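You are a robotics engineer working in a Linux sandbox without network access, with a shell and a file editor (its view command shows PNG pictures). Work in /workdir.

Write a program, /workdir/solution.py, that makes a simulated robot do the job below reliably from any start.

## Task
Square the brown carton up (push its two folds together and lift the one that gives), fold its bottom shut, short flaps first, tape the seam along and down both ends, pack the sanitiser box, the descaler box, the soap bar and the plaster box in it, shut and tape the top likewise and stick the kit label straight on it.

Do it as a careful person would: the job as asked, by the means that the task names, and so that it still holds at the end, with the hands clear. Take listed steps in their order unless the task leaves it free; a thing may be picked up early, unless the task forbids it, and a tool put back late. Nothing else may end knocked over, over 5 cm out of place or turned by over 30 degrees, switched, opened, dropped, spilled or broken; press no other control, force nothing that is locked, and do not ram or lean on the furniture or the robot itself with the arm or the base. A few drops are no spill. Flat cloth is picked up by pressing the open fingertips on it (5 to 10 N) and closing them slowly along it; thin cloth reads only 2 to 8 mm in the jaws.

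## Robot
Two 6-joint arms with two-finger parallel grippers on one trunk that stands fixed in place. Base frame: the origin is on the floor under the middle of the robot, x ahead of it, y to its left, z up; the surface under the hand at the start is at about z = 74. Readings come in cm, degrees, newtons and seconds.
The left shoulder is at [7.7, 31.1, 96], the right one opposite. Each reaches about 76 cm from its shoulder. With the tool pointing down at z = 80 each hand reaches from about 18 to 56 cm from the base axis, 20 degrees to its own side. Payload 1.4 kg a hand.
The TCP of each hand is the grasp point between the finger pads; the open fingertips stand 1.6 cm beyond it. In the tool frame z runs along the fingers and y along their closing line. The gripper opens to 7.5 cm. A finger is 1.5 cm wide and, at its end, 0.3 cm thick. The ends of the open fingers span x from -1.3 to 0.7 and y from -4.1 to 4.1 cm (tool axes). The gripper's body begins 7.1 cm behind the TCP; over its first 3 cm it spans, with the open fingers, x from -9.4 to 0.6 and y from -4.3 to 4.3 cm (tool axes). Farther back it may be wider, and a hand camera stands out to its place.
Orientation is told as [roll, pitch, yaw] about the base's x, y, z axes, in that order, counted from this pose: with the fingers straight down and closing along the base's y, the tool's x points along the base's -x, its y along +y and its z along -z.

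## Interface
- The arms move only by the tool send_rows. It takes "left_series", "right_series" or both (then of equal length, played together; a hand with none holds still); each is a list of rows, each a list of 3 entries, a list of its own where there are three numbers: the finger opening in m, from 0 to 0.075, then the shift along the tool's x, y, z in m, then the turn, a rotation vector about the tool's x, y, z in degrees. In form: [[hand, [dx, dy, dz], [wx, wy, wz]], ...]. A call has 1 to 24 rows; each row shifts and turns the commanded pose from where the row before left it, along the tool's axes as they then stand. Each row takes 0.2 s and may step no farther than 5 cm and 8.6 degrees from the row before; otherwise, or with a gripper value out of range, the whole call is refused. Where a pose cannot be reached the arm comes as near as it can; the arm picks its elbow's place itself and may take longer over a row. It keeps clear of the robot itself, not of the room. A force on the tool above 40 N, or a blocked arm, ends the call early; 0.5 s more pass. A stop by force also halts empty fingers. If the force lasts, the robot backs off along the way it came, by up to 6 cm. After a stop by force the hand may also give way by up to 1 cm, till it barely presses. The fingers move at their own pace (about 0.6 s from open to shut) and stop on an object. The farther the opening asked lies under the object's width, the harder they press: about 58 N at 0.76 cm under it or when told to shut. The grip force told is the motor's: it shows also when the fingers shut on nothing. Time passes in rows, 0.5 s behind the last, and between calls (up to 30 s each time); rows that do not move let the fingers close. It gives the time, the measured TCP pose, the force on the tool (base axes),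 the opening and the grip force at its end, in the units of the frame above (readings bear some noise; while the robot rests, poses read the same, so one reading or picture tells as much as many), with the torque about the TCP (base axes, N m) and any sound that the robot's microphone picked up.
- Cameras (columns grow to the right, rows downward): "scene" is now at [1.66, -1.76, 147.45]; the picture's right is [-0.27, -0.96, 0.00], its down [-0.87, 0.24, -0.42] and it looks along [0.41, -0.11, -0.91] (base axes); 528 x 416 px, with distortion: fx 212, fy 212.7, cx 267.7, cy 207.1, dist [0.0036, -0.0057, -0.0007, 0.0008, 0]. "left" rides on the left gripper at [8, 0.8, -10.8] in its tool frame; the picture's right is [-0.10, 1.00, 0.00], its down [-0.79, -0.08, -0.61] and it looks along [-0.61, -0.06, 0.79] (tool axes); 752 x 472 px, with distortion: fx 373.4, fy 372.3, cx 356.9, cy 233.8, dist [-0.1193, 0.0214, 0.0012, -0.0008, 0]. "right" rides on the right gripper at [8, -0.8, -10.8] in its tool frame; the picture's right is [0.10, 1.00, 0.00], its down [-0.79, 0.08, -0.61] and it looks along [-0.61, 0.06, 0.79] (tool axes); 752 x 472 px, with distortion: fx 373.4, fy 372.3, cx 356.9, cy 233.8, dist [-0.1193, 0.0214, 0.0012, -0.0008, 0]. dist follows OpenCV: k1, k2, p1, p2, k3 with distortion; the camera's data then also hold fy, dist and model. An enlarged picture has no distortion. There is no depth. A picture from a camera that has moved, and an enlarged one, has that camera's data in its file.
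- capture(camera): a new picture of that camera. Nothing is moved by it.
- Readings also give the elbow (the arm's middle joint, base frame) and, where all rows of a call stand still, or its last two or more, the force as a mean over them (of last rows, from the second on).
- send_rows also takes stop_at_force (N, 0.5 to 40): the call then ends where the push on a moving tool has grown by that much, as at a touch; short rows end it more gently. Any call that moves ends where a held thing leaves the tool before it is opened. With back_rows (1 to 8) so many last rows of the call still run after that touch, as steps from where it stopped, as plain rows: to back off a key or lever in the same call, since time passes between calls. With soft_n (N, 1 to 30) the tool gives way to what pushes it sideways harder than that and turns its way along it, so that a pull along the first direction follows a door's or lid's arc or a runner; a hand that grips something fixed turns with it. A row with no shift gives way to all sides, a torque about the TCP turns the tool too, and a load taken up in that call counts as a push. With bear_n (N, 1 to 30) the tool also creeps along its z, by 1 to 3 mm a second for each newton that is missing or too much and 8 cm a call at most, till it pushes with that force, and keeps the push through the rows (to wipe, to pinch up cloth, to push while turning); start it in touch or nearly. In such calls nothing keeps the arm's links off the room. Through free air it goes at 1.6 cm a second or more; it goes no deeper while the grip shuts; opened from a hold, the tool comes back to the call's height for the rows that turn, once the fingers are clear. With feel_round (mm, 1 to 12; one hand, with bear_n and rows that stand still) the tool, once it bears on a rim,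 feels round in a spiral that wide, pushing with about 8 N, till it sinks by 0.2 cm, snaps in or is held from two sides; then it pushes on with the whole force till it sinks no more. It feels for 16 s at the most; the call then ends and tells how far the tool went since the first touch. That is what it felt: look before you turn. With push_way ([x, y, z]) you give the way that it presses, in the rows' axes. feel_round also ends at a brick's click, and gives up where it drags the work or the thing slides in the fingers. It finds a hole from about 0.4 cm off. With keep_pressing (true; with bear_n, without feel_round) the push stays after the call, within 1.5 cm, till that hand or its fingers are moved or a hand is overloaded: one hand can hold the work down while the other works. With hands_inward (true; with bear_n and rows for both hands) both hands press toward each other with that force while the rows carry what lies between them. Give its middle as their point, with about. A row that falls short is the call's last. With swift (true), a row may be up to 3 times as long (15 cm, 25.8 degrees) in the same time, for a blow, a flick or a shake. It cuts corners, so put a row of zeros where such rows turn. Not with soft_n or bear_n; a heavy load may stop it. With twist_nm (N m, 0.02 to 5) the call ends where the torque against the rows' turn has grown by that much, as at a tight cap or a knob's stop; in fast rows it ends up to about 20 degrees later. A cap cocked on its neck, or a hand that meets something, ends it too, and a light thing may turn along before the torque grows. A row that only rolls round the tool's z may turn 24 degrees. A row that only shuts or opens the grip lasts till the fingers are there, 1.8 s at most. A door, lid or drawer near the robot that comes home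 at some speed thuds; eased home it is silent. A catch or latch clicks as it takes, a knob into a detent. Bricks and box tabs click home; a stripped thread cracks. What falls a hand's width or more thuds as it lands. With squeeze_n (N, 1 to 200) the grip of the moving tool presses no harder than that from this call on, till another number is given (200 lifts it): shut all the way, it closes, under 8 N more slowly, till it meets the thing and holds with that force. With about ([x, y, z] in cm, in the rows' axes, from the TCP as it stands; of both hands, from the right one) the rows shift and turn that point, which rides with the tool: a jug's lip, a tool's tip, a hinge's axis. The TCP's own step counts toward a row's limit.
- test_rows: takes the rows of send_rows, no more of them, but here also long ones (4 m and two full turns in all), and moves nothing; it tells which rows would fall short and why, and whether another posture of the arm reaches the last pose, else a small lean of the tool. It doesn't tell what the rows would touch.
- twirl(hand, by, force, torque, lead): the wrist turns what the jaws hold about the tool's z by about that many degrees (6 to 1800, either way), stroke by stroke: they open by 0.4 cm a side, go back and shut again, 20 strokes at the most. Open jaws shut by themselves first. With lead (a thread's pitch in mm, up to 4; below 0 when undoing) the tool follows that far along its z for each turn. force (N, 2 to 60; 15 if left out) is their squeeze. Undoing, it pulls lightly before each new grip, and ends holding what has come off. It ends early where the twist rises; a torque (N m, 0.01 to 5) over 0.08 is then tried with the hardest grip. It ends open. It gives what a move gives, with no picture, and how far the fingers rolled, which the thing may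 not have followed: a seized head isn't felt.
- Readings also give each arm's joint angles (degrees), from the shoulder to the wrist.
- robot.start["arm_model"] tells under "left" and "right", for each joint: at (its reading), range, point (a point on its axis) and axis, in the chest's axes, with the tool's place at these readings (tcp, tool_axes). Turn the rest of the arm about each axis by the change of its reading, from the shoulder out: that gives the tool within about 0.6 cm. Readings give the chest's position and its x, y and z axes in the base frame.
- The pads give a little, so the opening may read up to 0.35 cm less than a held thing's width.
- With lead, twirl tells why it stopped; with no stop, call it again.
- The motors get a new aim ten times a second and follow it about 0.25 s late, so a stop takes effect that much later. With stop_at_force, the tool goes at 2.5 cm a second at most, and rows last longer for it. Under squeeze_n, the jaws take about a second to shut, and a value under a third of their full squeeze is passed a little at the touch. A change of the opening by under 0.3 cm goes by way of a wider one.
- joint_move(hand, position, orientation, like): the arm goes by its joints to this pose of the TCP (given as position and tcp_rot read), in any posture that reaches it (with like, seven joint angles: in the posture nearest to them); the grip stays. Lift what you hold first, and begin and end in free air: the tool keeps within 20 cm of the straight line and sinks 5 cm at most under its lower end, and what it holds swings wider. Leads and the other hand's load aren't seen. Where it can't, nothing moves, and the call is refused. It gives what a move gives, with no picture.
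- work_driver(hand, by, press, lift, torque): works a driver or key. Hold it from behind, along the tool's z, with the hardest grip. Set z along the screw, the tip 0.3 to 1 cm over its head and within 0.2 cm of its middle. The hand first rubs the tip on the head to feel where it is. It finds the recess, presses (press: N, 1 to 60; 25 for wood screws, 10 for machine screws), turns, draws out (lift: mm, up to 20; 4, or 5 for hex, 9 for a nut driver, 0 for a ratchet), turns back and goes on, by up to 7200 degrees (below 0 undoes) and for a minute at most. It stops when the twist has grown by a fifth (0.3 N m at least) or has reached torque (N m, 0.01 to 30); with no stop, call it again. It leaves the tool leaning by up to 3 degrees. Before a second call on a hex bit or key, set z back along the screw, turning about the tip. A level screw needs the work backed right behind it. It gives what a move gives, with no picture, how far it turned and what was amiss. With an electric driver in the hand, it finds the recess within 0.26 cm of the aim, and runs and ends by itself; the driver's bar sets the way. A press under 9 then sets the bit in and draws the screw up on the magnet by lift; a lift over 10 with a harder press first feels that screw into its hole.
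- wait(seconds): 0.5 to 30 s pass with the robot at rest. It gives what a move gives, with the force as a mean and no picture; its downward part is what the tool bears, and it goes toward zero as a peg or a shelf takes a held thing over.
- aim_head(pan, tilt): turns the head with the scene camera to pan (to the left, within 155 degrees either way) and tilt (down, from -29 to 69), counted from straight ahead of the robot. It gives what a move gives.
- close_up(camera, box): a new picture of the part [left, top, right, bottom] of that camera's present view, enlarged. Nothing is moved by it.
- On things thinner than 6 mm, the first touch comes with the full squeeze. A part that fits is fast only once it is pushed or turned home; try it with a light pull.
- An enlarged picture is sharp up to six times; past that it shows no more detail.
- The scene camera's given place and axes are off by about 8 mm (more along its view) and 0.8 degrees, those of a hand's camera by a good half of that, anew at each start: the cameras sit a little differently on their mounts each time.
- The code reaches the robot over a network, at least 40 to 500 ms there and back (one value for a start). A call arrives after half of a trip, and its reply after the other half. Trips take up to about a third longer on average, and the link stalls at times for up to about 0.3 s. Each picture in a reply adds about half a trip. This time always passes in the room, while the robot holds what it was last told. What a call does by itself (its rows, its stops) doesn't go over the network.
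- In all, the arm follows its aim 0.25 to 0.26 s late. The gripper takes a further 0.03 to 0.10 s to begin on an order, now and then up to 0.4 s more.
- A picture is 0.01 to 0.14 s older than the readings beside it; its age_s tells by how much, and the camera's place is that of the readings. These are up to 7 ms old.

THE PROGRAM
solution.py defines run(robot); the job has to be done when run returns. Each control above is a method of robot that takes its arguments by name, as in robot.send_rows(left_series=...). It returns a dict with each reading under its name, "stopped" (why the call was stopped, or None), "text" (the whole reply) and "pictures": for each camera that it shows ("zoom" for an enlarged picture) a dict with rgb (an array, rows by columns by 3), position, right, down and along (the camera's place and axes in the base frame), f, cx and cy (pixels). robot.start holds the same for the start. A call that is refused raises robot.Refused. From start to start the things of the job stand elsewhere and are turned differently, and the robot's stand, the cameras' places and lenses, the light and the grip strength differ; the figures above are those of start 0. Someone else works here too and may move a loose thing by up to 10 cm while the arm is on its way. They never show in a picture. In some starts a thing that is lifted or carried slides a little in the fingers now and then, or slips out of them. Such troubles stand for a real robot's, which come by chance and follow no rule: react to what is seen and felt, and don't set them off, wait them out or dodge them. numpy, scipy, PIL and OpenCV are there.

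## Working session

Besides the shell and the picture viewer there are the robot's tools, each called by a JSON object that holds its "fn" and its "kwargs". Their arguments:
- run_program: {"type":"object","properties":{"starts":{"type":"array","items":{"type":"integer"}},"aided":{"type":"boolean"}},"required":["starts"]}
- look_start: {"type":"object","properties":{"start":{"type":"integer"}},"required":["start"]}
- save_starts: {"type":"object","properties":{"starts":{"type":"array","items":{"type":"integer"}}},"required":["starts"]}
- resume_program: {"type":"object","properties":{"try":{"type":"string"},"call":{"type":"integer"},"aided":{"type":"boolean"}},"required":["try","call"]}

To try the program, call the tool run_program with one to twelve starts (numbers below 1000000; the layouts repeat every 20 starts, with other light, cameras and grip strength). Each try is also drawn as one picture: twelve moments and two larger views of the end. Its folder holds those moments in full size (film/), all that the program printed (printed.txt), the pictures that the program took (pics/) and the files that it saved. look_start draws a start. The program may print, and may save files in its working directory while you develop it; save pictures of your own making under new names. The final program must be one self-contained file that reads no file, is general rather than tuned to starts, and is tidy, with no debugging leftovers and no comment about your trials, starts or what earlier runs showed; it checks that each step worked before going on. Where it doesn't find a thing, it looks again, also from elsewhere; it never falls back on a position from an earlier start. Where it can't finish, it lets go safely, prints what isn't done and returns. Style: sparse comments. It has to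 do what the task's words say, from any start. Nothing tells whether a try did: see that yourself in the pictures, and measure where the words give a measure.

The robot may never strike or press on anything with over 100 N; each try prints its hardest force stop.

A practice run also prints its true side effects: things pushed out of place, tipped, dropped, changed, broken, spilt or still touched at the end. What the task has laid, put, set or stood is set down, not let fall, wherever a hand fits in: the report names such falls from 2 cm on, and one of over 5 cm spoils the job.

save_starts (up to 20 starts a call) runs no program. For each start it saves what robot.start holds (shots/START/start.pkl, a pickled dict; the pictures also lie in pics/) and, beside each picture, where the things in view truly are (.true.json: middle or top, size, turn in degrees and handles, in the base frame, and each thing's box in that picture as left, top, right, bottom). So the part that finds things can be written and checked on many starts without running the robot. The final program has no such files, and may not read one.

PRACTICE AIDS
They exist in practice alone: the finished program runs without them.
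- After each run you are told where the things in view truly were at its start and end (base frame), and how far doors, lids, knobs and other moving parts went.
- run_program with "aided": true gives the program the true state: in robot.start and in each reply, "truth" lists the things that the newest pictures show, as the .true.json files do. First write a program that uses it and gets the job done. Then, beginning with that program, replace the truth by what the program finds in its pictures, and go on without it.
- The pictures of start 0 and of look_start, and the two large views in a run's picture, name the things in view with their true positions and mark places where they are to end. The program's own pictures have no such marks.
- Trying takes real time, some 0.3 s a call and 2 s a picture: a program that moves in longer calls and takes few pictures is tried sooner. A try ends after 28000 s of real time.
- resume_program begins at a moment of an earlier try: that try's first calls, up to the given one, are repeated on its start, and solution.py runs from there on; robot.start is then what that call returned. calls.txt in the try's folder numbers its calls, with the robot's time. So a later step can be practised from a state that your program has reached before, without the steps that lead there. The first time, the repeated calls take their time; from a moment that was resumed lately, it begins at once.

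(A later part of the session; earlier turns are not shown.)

```bash
cd /workdir; ls; wc -l src/*.py dev/*.py tools/*; cat src/a_kin.py src/b_motion.py
```

```text
dev
pics
runs
shots
solution.py
src
start0
tools
view
   144 src/a_kin.py
   166 src/b_motion.py
   121 src/c_room.py
   151 src/d_sight.py
   294 src/e_things.py
   209 src/f_watch.py
   247 src/g_tube.py
    21 dev/collect.py
    76 dev/dbg.py
    52 dev/exp_square.py
    28 dev/exp_stand.py
   357 dev/flow.py
    58 dev/kin.py
    63 dev/lib.py
    12 dev/off.py
    17 dev/runner.py
    14 tools/bp.py
    27 tools/dry.py
    11 tools/film.py
    12 tools/fit.py
    27 tools/fitlim.py
     3 tools/go.sh
     8 tools/h.py
     6 tools/last.sh
    18 tools/mont.py
    31 tools/plan.py
    22 tools/reach.py
     6 tools/rec.py
    11 tools/s2.py
    15 tools/s3.py
    12 tools/s4.py
    14 tools/s5.py
    29 tools/s6.py
    24 tools/s7.py
    28 tools/s8.py
    20 tools/s9.py
     9 tools/sheet.py
    22 tools/standup.py
    35 tools/t1.py
    12 tools/t2.py
     7 tools/tips.py
  2439 total
import contextlib
import itertools
from collections import namedtuple

import cv2
import numpy as np
from scipy import ndimage, optimize
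from scipy.spatial import distance
from scipy.spatial.transform import Rotation

LEFT, RIGHT = HANDS = ('left', 'right')
OTHER = {LEFT: RIGHT, RIGHT: LEFT}
X, Y, Z = np.eye(3)
ZERO = np.zeros(3)
DOWN = np.diag([-1.0, 1.0, -1.0])


class Trouble(Exception):
    """A step did not work."""


def vec(*values):
    return np.array(values, float)


def unit(v):
    return np.asarray(v, float) / np.linalg.norm(v)


def norm(v):
    return float(np.linalg.norm(v))


def wrap(angle, period=360.0):
    return (angle + period / 2) % period - period / 2


def sin(angle):
    return np.sin(np.radians(angle))


def cos(angle):
    return np.cos(np.radians(angle))


def bearing(v):
    return float(np.degrees(np.arctan2(v[1], v[0])))


def rot(rotvec):
    return cv2.Rodrigues(np.radians(np.asarray(rotvec, float)))[0]


def rotvec(R):
    return Rotation.from_matrix(R).as_rotvec(degrees=True)


def Rx(angle):
    return rot(angle * X)


def Ry(angle):
    return rot(angle * Y)


def Rz(angle):
    return rot(angle * Z)


def frame(z, x):
    z = unit(z)
    x = unit(x - z * np.dot(x, z))
    return np.column_stack([x, np.cross(z, x), z])


# ---------------------------------------------------------------- arms

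class Arm:
    """Kinematics and compliance of one arm (cm, degrees, newtons)."""

    LOW = vec(-148, -88, 2, -88, 2, -118)
    HIGH = vec(173, 118, 175, 88, 178, 118)
    UPPER, FORE, LINK, BEND = 26.4, 25.23, 7.4, 13.76
    TIP = vec(4.45, 0, 16.63)
    STIFFNESS = np.radians(vec(8000, 8000, 8000, 1000, 1000, 1000))
    FRICTION = vec(0.28, 0.48, 0.65, 0.77, 0.75, 0.76)
    LOAD_FRICTION = vec(0, 0.43, 0.2, 0.62, 0.85, 0) / 30
    MOST_LEAD = 9.6

    def __init__(self, name):
        self.side = 1 if name == RIGHT else -1
        self.base = vec(6, -30 * self.side, 96)

    def chain(self, q):
        """Shoulder, elbow, two wrist joints, TCP and the tool's axes."""
        out = vec(cos(q[0]), self.side * sin(q[0]), 0)
        points = [self.base + 2 * out]
        pitch = q[1] + q[2] + q[3]
        for length, angle in (self.UPPER, q[1]), (self.FORE, q[1] + q[2] - self.BEND), (self.LINK, pitch):
            points.append(points[-1] + length * (out * sin(angle) + Z * cos(angle)))
        R = Rz(self.side * q[0]) @ Ry(pitch - 180) @ Rx(self.side * (90 - q[4])) @ Rz(-self.side * q[5]) @ DOWN
        return points + [points[-1] + R @ self.TIP], R

    def pose(self, q):
        points, R = self.chain(q)
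        return points[-1], R

    def solve(self, p, R):
        """Joint angles for a pose and the room left to the limits (below 0: out of reach)."""
        wrist = p - R @ self.TIP - self.base
        azimuth = bearing(wrist)
        M = Rz(-azimuth) @ R @ DOWN
        pitch = (np.degrees(np.arctan2(M[0, 2], M[2, 2])) + 240) % 360 - 60
        lean = -np.degrees(np.arcsin(np.clip(M[1, 2], -1, 1)))
        roll = np.degrees(np.arctan2(M[1, 0], M[1, 1]))
        r = np.hypot(*wrist[:2]) - 2 - self.LINK * sin(pitch)
        h = wrist[2] - self.LINK * cos(pitch)
        span = np.hypot(r, h)
        a, b = self.UPPER, self.FORE
        elbow = np.degrees(np.arccos(np.clip((span ** 2 - a * a - b * b) / (2 * a * b), -1, 1)))
        shoulder = np.degrees(np.arctan2(r, h) - np.arctan2(b * sin(elbow), a + b * cos(elbow)))
        elbow += self.BEND
        q = vec(self.side * azimuth, shoulder, elbow, pitch - shoulder - elbow, 90 - self.side * lean, -self.side * roll)
        return q, min((q - self.LOW).min(), (self.HIGH - q).min(), 4 * (a + b - span - 0.5))

    def jacobian(self, q):
        (_, *points), R = self.chain(q)
        out = vec(cos(q[0]), self.side * sin(q[0]), 0)
        across = np.cross(Z, out)
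        pitch = q[1] + q[2] + q[3]
        lean = self.side * (out * cos(pitch) - Z * sin(pitch))
        axes = [self.side * Z, across, across, across, lean, self.side * R[:, 2]]
        pivots = [self.base, self.base + 2 * out, points[0], points[1], points[2], points[2]]
        return np.array([np.r_[np.cross(a, points[-1] - o), a] for a, o in zip(axes, pivots)]).T

    def deflection(self, q, load):
        """How far the joints' aims must lead for the tool to exert this force and torque."""
        return self.jacobian(q).T @ load / self.STIFFNESS

    def friction(self, q):
        return self.FRICTION + self.LOAD_FRICTION * abs(self.jacobian(q)[2])

    def load(self, q, deflection):
        return np.linalg.lstsq(self.jacobian(q).T, deflection * self.STIFFNESS, rcond=1e-4)[0]


Way = namedtuple('Way', 'p R force torque grip', defaults=(None, ZERO, ZERO, None))


def tip(point, R, force=ZERO, grip=None):
    """The way that has the fingertips at a point, pressing with a force."""
    reach = 1.4 * R[:, 2]
    return Way(point - reach, R, force, np.cross(reach, force), grip)


def lean(toward, angle, x):
    """Tool axes that point down, the fingertips ahead toward one side by this angle."""
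    return frame(unit(toward) * sin(angle) - Z * cos(angle), x)


def raised(way, by):
    return way._replace(p=way.p + by * Z)


class Hand:
    """What one hand was last told: the pose it should have and the command that leads it there."""

    def __init__(self, name, reading):
        self.name = name
        self.arm = Arm(name)
        self.grip = float(np.clip(reading[name + '_opening'], 0, 7.5))
        self.read(reading)
        self.rest()

    def read(self, reading):
        self.p = vec(*reading[self.name + '_position'])
        self.R = Rotation.from_euler('xyz', reading[self.name + '_tcp_rot'], degrees=True).as_matrix() @ DOWN
        self.force = vec(*reading[self.name + '_force'])
        self.opening = reading[self.name + '_opening']
        self.q = self.arm.solve(self.p, self.R)[0]

    @property
    def fingertip(self):
        return self.p + 1.4 * self.R[:, 2]

    def rest(self):
        self.goal = Way(self.p, self.R, grip=self.grip)
        self.command = (self.p, self.R)
        self.lead = np.zeros(6)

    def swing(self, *ways):
        """Ways that lead through the given ones by even turns of the joints."""
        out, last = [], self.goal
        for way in ways:
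            way = self.complete(way, last)
            a, b = (self.arm.solve(w.p, w.R)[0] for w in (last, way))
            count = 1 + int(abs(b - a).max() / 10)
            for k in range(1, count):
                p, R = self.arm.pose(a + (b - a) * k / count)
                out.append(between(last, way, k / count)._replace(p=p, R=R))
            out.append(way)
            last = way
        return out

    def complete(self, way, before):
        return Way(np.asarray(way.p, float), before.R if way.R is None else way.R, np.asarray(way.force, float),
                   np.asarray(way.torque, float), before.grip if way.grip is None else way.grip)

    def commands(self, ways):
        """Commanded poses for these ways, with the joints' give and friction allowed for."""
        arm, lead, out = self.arm, self.lead, []
        last = arm.solve(self.goal.p, self.goal.R)[0]
        for way in ways:
            q, room = arm.solve(way.p, way.R)
            if room < (-2 if way is ways[-1] else -20):
                raise Trouble(f'the {self.name} hand cannot reach {way.p.round()}')
            friction = arm.friction(q)
            lead = np.clip(lead + 3 * (q - last), np.minimum(lead, -friction), np.maximum(lead, friction))
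            give = lead + arm.deflection(q, np.r_[way.force, way.torque])
            aim = q + give * min(1, arm.MOST_LEAD / (norm(arm.pose(q + give)[0] - way.p) + 1e-6))
            aim = np.clip(aim, arm.LOW + 0.5, arm.HIGH - 0.5)
            aim[2] = max(aim[2], arm.BEND + 8)
            out.append((way, arm.pose(aim), lead))
            last = q
        return out


def between(a, b, t):
    return Way(a.p + t * (b.p - a.p), a.R @ rot(t * rotvec(a.R.T @ b.R)), a.force + t * (b.force - a.force),
               a.torque + t * (b.torque - a.torque), b.grip)


class Body:
    """The robot with both hands."""

    def __init__(self, robot):
        self.robot = robot
        self.hands = {name: Hand(name, robot.start) for name in HANDS}
        self.left, self.right = self.hands[LEFT], self.hands[RIGHT]
        self.reply = robot.start
        self.sounds = ''

    def call(self, control, **arguments):
        try:
            self.reply = getattr(self.robot, control)(**arguments)
        except self.robot.Refused as refusal:
            raise Trouble(f'{control} was refused: {refusal}') from None
        self.sounds += ''.join(line for line in self.reply['text'].splitlines() if line.startswith('heard'))
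        for hand in self.hands.values():
            if hand.name + '_position' in self.reply:
                hand.read(self.reply)
        return self.reply

    def move(self, step=3.0, hold=0, **tracks):
        """Leads the hands named through their ways, in step with each other."""
        options = {key: tracks.pop(key) for key in list(tracks) if key not in HANDS}
        tracks = {name: [ways] if isinstance(ways, Way) else list(ways) for name, ways in tracks.items()}
        dense = {name: [] for name in tracks}
        last = {name: self.hands[name].goal for name in tracks}
        for i in range(max(map(len, tracks.values()))):
            goal = {name: self.hands[name].complete(ways[min(i, len(ways) - 1)], last[name])
                    for name, ways in tracks.items()}
            count = 1 + int(max(max(norm(goal[n].p - last[n].p), norm(rotvec(last[n].R.T @ goal[n].R)) / 2,
                                    norm(goal[n].force - last[n].force) / 2) for n in tracks) / step)
            for name in tracks:
                dense[name] += [between(last[name], goal[name], (k + 1) / count) for k in range(count)]
                self.hands[name].grip = goal[name].grip
            last = goal
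        self.play({name: self.hands[name].commands(ways + ways[-1:] * hold) for name, ways in dense.items()},
                  **options)

    def play(self, plans, **options):
        rows = {name: [] for name in plans}
        pose = {name: self.hands[name].command for name in plans}
        for entries in zip(*plans.values()):
            steps = {name: (entry[1][0] - pose[name][0], rotvec(pose[name][1].T @ entry[1][1]))
                     for name, entry in zip(plans, entries)}
            parts = 1 + int(max(max(norm(shift) / 4.9, norm(turn) / 8.4) for shift, turn in steps.values()))
            for name, (way, _, lead) in zip(plans, entries):
                shift, turn = steps[name][0] / parts, steps[name][1] / parts
                for _ in range(parts):
                    p, R = pose[name]
                    pose[name] = (p + shift, R @ rot(turn))
                    rows[name].append(([way.grip / 100, (R.T @ shift / 100).tolist(), turn.tolist()],
                                       way, pose[name], lead))
        for first in range(0, len(rows[next(iter(plans))]), 24):
            batch = {name: entries[first:first + 24] for name, entries in rows.items()}
            reply = self.call('send_rows', **{name + '_series': [e[0] for e in entries]
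                                              for name, entries in batch.items()}, **options)
            for name, entries in batch.items():
                hand = self.hands[name]
                _, hand.goal, hand.command, hand.lead = entries[-1]
            if reply['stopped']:
                for name in batch:
                    self.hands[name].rest()
                raise Trouble(f"a move was stopped: {reply['stopped']}")

    def settle(self, *names, within=0.2, tries=2):
        """In free air: takes out what friction has left between the hands and their goals."""
        for _ in range(tries):
            off = [hand for hand in map(self.hands.get, names) if norm(hand.p - hand.goal.p) > within]
            if not off:
                break
            for hand in off:
                error = hand.arm.solve(hand.goal.p, hand.goal.R)[0] - hand.q
                hand.lead = np.clip(hand.lead + error, -2.5, 2.5)
            self.move(hold=1, **{hand.name: hand.goal._replace(grip=None) for hand in off})

    def set_grip(self, name, opening, **options):
        self.move(hold=3, **{name: self.hands[name].goal._replace(grip=opening)}, **options)
```

```bash
cd /workdir; cat src/c_room.py src/d_sight.py
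```

```text
# ---------------------------------------------------------------- room

TABLE = 74.0
Block = namedtuple('Block', 'centre R half')


class Place:
    """A frame on the table: u ahead along its yaw, v to the left of that."""

    def __init__(self, origin, yaw):
        self.o = vec(origin[0], origin[1], TABLE)
        self.yaw = float(yaw)
        self.R = Rz(yaw)
        self.u, self.v = self.R[:, 0], self.R[:, 1]

    def __call__(self, a, b, z=0.0):
        return self.o + a * self.u + b * self.v + z * Z

    def local(self, p):
        return (np.asarray(p, float) - self.o) @ self.R

    def outline(self, a, b, z=0.5):
        """Points round the rectangle that spans these two ranges."""
        corners = [self(a[i], b[j], z) for i, j in ((0, 0), (0, 1), (1, 1), (1, 0), (0, 0))]
        return np.vstack([np.linspace(p, q, 9) for p, q in zip(corners, corners[1:])])

    def toward(self, other, t):
        return Place(self.o + t * (other.o - self.o), self.yaw + t * wrap(other.yaw - self.yaw))

    def block(self, a, b, z):
        """The block that spans these three ranges."""
        low, high = np.array([a, b, z], float).T
        return Block(self(*(low + high) / 2), self.R, (high - low) / 2)


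def gaps(balls, blocks):
    """How far each block is from the nearest ball (x, y, z, radius)."""
    centres, axes, halves = (np.array(part) for part in zip(*blocks))
    out = abs((balls[None, :, :3] - centres[:, None]) @ axes) - halves[:, None]
    return (np.linalg.norm(np.maximum(out, 0), axis=2) + np.minimum(out.max(axis=2), 0) - balls[:, 3]).min(axis=1)


class Mover(Body):
    """The robot among the things that it knows of."""

    FINGER = np.array([(x, r, z, r) for z, r, back in ((1.1, 0.35, -0.6), (-0.8, 0.45, -2.4), (-2.6, 0.7, -4.2),
                                                       (-4.4, 0.95, -6.2), (-6.2, 1.2, -9.8))
                       for x in np.linspace(0.6 - r, back + r, 2 + int(-back / 3))])
    PALM = np.array([(x, y, -8.2, 1.9) for x in (-8.3, -4.6, -1) for y in (-3, 0, 3)]
                    + [(-4.6, 0, -12.5, 3.3), (1, 0, -12.6, 0.9), (4.5, 0, -12.6, 0.9), (8.2, 0, -12.3, 2)])
    DETOURS = [vec(*lift, 0, 0, 0) for lift in ((0, 0, 0), (0, -12, 0), (0, -25, 5), (-20, -12, 0), (-35, -25, 10),
                                                (0, -30, 25))]

    def __init__(self, robot):
        super().__init__(robot)
        self.things = {'table': [Block(vec(60, 0, TABLE - 20), np.eye(3), vec(60, 150, 20))],
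                       'stand': [Block(vec(0, 0, 86), np.eye(3), vec(16, 60, 3.5)),
                                 Block(vec(0, 0, 120), np.eye(3), vec(4, 4, 40))]}
        self.loads = {name: np.zeros((0, 4)) for name in HANDS}

    def blocks(self, skip=()):
        return [block for key, blocks in self.things.items() if key not in skip for block in blocks]

    def gap(self, points, skip=()):
        """How near these points come to a thing that is on or by the table."""
        points = np.reshape(points, (-1, 3))
        return gaps(np.c_[points, np.zeros(len(points))], self.blocks(('table', *skip))).min()

    def balls(self, name, q, grip):
        (_, elbow, bend, wrist, p), R = self.hands[name].arm.chain(q)
        finger = self.FINGER + vec(0, grip / 2, 0, 0)
        hand = np.vstack([finger, finger * vec(1, -1, 1, 1), self.PALM, self.loads[name]])
        hand[:, :3] = p + hand[:, :3] @ R.T
        motor = wrist + 4.5 * np.cross(unit(wrist - bend), Rz(self.hands[name].arm.side * q[0]) @ Y)
        arm = [np.r_[wrist, 4.5], np.r_[motor, 4], np.r_[bend, 5]]
        arm += [np.r_[bend + t * (elbow - bend), 4.2] for t in (0.25, 0.5, 0.75, 1)]
        return np.vstack([hand, arm])

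    def clearance(self, name, qs, grip, skip=(), beside=None):
        """The gaps from an arm in these postures to each block and to the other arm, where that stands or will."""
        balls = np.vstack([self.balls(name, q, grip) for q in qs])
        found = gaps(balls, self.blocks(skip))
        if 'arm' in skip:
            return found
        other = self.hands[OTHER[name]]
        way = other.complete(beside or other.goal, other.goal)
        theirs = self.balls(other.name, other.arm.solve(way.p, way.R)[0], way.grip)
        return np.r_[found, (distance.cdist(balls[:, :3], theirs[:, :3]) - balls[:, 3:] - theirs[:, 3]).min() - 2]

    def ease(self, name, ways, skip=(), beside=None):
        """How freely a hand can take these ways: its joints' room in degrees, or five for each cm of gap."""
        hand = self.hands[name]
        qs, rooms = zip(*[hand.arm.solve(way.p, way.R) for way in ways])
        if min(rooms) < -5:
            return min(rooms) - 50
        return min(14, *rooms, 5 * self.clearance(name, qs, max(way.grip or 0 for way in ways), skip, beside).min())

    def choose(self, name, options, ways_of, skip=(), beside=None):
        return max(options, key=lambda option: self.ease(name, ways_of(option), skip, beside))

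    def route(self, name, way, skip=()):
        """Ways from where the hand is to this one, round whatever is between."""
        hand = self.hands[name]
        arm, way = hand.arm, hand.complete(way, hand.goal)
        first, last = (arm.solve(w.p, w.R)[0] for w in (hand.goal, way))
        grip = max(way.grip, hand.opening)
        wanted = np.minimum(3.5, self.clearance(name, [first, last], grip, skip)) - 0.3
        paths = [[first] + [np.clip(q + d, arm.LOW + 4, arm.HIGH - 4) for q, d in ((first, a), (last, b)) if d.any()]
                 + [last] for a in self.DETOURS for b in self.DETOURS]
        best = (-np.inf, None)
        for path in sorted(paths, key=lambda path: abs(np.diff(path, axis=0))[:, :3].sum()):
            qs = [q for a, b in zip(path, path[1:]) for q in np.linspace(a, b, 2 + int(abs(b - a).max() / 4))]
            best = max(best, ((self.clearance(name, qs, grip, skip) - wanted).min(), path), key=lambda pair: pair[0])
            if best[0] >= 0:
                break
        return hand.swing(*[Way(*arm.pose(q), way.force, way.torque, way.grip) for q in best[1][1:-1]], way)

    def travel(self, name, way, skip=(), **options):
        self.move(**{name: self.route(name, way, skip)}, **options)


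# ---------------------------------------------------------------- pictures

# hue, its spread, least and most saturation, and a chroma that is enough under a highlight
CARD, TAPE, SLATE = (31, 13, 0.24, 0.58, 9), (29, 13, 0.58, 2, 9), (220, 40, 0.075, 0.5, 9)
RED, GREEN = (0, 14, 0.45, 2, 0.13), (140, 30, 0.33, 2, 0.1)
BLUE, ORANGE = (222, 22, 0.45, 2, 0.12), (24, 11, 0.56, 2, 0.36)
GREY = 0.42


def step(x, width):
    return np.clip(0.5 + x / width, 0, 1)


def cuboid(centre, R, half):
    return centre + np.array([(i, j, k) for i in (-1, 1) for j in (-1, 1) for k in (-1, 1)]) * half @ R.T


def climb(score, start, steps, rounds=2):
    """The nearby values with the highest score."""
    best = np.array(start, float)
    for k in range(rounds):
        simplex = best + np.vstack([0 * best, np.diag(steps) * (-0.5) ** k])
        best = optimize.minimize(lambda x: -score(x), best, method='Nelder-Mead',
                                 options={'initial_simplex': simplex, 'maxfev': 45 * len(best), 'xatol': 0.03,
                                          'fatol': np.inf}).x
    return best


def white_of(rgb):
    """The colour that grey has in a picture of a mostly grey room."""
    pixels = np.asarray(rgb, float).reshape(-1, 3)
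    pixels = pixels[(pixels.min(axis=1) > 40) & (pixels.max(axis=1) < 245)]
    light = pixels.mean(axis=1, keepdims=True)
    return np.median(pixels / light, axis=0) * np.median(light) / GREY


class View:
    """A picture, with its colour cast taken out and its camera's pose corrected for the mount."""

    def __init__(self, picture, mount=np.zeros(6), white=255.0):
        self.picture = picture
        self.rgb = cv2.GaussianBlur((np.asarray(picture['rgb']) / white).astype(np.float32), (0, 0), 0.7)
        self.hue, self.saturation, self.value = cv2.split(cv2.cvtColor(self.rgb, cv2.COLOR_RGB2HSV))
        self.light = np.log(self.rgb.mean(axis=2) + 0.03)
        self.clear = np.ones_like(self.light)
        self.size = vec(*self.light.shape[::-1])
        self.f, self.centre = picture['f'], vec(picture['cx'], picture['cy'])
        self.remount(mount)

    def remount(self, mount):
        axes = frame(vec(*self.picture['along']), vec(*self.picture['right']))
        self.eye, self.R = self.picture['position'] + axes @ mount[:3], axes @ rot(mount[3:])
        return self

    def project(self, points):
        local = (np.asarray(points, float) - self.eye) @ self.R
        return self.centre + self.f * local[..., :2] / np.maximum(local[..., 2:], 1)

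    def scale(self, point):
        """Pixels for each cm at this point."""
        return self.f / max(1, (point - self.eye) @ self.R[:, 2])

    def lift(self, pixels, z):
        """The points at this height that are seen at these pixels."""
        rays = ((np.asarray(pixels, float) - self.centre) / self.f) @ self.R[:, :2].T + self.R[:, 2]
        return self.eye + rays * (z - self.eye[2]) / rays[..., 2:]

    def box(self, points):
        """The part of the picture round these points, in the picture's own shape."""
        pixels = self.project(points)
        low, high = pixels.min(axis=0), pixels.max(axis=0)
        half = min(0.5, ((high - low) / self.size).max() / 2) * self.size
        middle = np.clip((low + high) / 2, half, self.size - half)
        return np.r_[middle - half, middle + half].round().astype(int).tolist()

    def tint(self, colour):
        hue, spread, least, most, chroma = colour
        strong = np.maximum(step(self.saturation - least, 0.08), step(self.saturation * self.value - chroma, 0.04))
        return (step(spread - abs(wrap(self.hue - hue)), 6) * strong * step(most - self.saturation, 0.08)
                * step(self.value - 0.07, 0.04)).astype(np.float32)

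    def sample(self, image, points):
        pixels = self.project(points)
        return ndimage.map_coordinates(image, [pixels[..., 1], pixels[..., 0]], order=1)

    def cover(self, solids):
        """The pixels that these convex solids, each given by its corners, take up."""
        canvas = np.zeros(self.light.shape, np.uint8)
        for corners in solids:
            hull = cv2.convexHull(np.clip(16 * self.project(corners), -1e6, 1e6).round().astype(np.int32))
            cv2.fillConvexPoly(canvas, hull, 1, shift=4)
        return canvas

    def hide(self, solids=(), balls=()):
        canvas = self.cover(solids)
        for ball in balls:
            cv2.circle(canvas, self.project(ball[:3]).astype(int).tolist(), int(ball[3] * self.scale(ball[:3])), 1, -1)
        self.clear[canvas > 0] = 0

    def total(self, image, solids):
        canvas = self.cover(solids)
        return cv2.mean(image, canvas)[0] * cv2.countNonZero(canvas)

    def share(self, mask, solids):
        """How much of what can be seen of these solids lies in the mask."""
        return self.total(mask * self.clear, solids) / max(1, self.total(self.clear, solids))

    def blobs(self, mask, z, join=0.5, thin=0.3):
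        """The patches of a mask, largest first, each as its area in cm2 and its pixels."""
        scale = self.scale(self.lift(self.size / 2, z))
        mask = (mask * self.clear > 0.5).astype(np.uint8)
        for operation, width in (cv2.MORPH_CLOSE, join), (cv2.MORPH_OPEN, thin):
            kernel = cv2.getStructuringElement(cv2.MORPH_ELLIPSE, (int(width * scale) | 1,) * 2)
            mask = cv2.morphologyEx(mask, operation, kernel)
        _, labels, stats, centres = cv2.connectedComponentsWithStats(mask)
        return [(stats[k, 4] / self.scale(self.lift(centres[k], z)) ** 2, np.argwhere(labels == k)[:, ::-1])
                for k in 1 + np.argsort(-stats[1:, 4])[:8]]

    def patch(self, pixels):
        """The mask of the hull of these pixels."""
        canvas = np.zeros_like(self.light)
        return cv2.fillConvexPoly(canvas, cv2.convexHull(pixels.astype(np.int32)), 1)

    def centred(self, solids_of, pose, pixels, z):
        """The pose (x, y, ...) shifted so that its solids lie over these pixels."""
        target = self.lift(pixels.mean(axis=0), z)
        pose = np.r_[target[:2], pose[2:]]
        moments = cv2.moments(self.cover(solids_of(pose)))
        if moments['m00']:
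            pose[:2] += (target - self.lift(vec(moments['m10'], moments['m01']) / moments['m00'], z))[:2]
        return pose

    def edges(self):
        """A function that tells how clear an edge runs through points along given ways, from 0 to 1."""
        scale = self.scale(self.lift(self.size / 2, TABLE + 8))
        smooth = cv2.GaussianBlur(self.light, (0, 0), 0.08 * scale)
        gy, gx = (scale * g for g in np.gradient(smooth))
        tensor = [cv2.GaussianBlur(g, (0, 0), 0.16 * scale) for g in (gx * gx, gx * gy, gy * gy)]
        tensor = np.dstack(tensor + [self.clear])

        def strength(points, ways):
            pixels = self.project(points)
            along = self.project(points + ways) - pixels
            length = np.linalg.norm(along, axis=1) + 1e-6
            c, s = along.T / length
            xx, xy, yy, clear = cv2.remap(tensor, pixels[None].astype(np.float32), None, cv2.INTER_LINEAR)[0].T
            across = np.sqrt(np.maximum(0, (xx - yy) * (s * s - c * c) - 4 * xy * s * c))
            return across / (across + 0.25), clear * length / scale
        return strength
```

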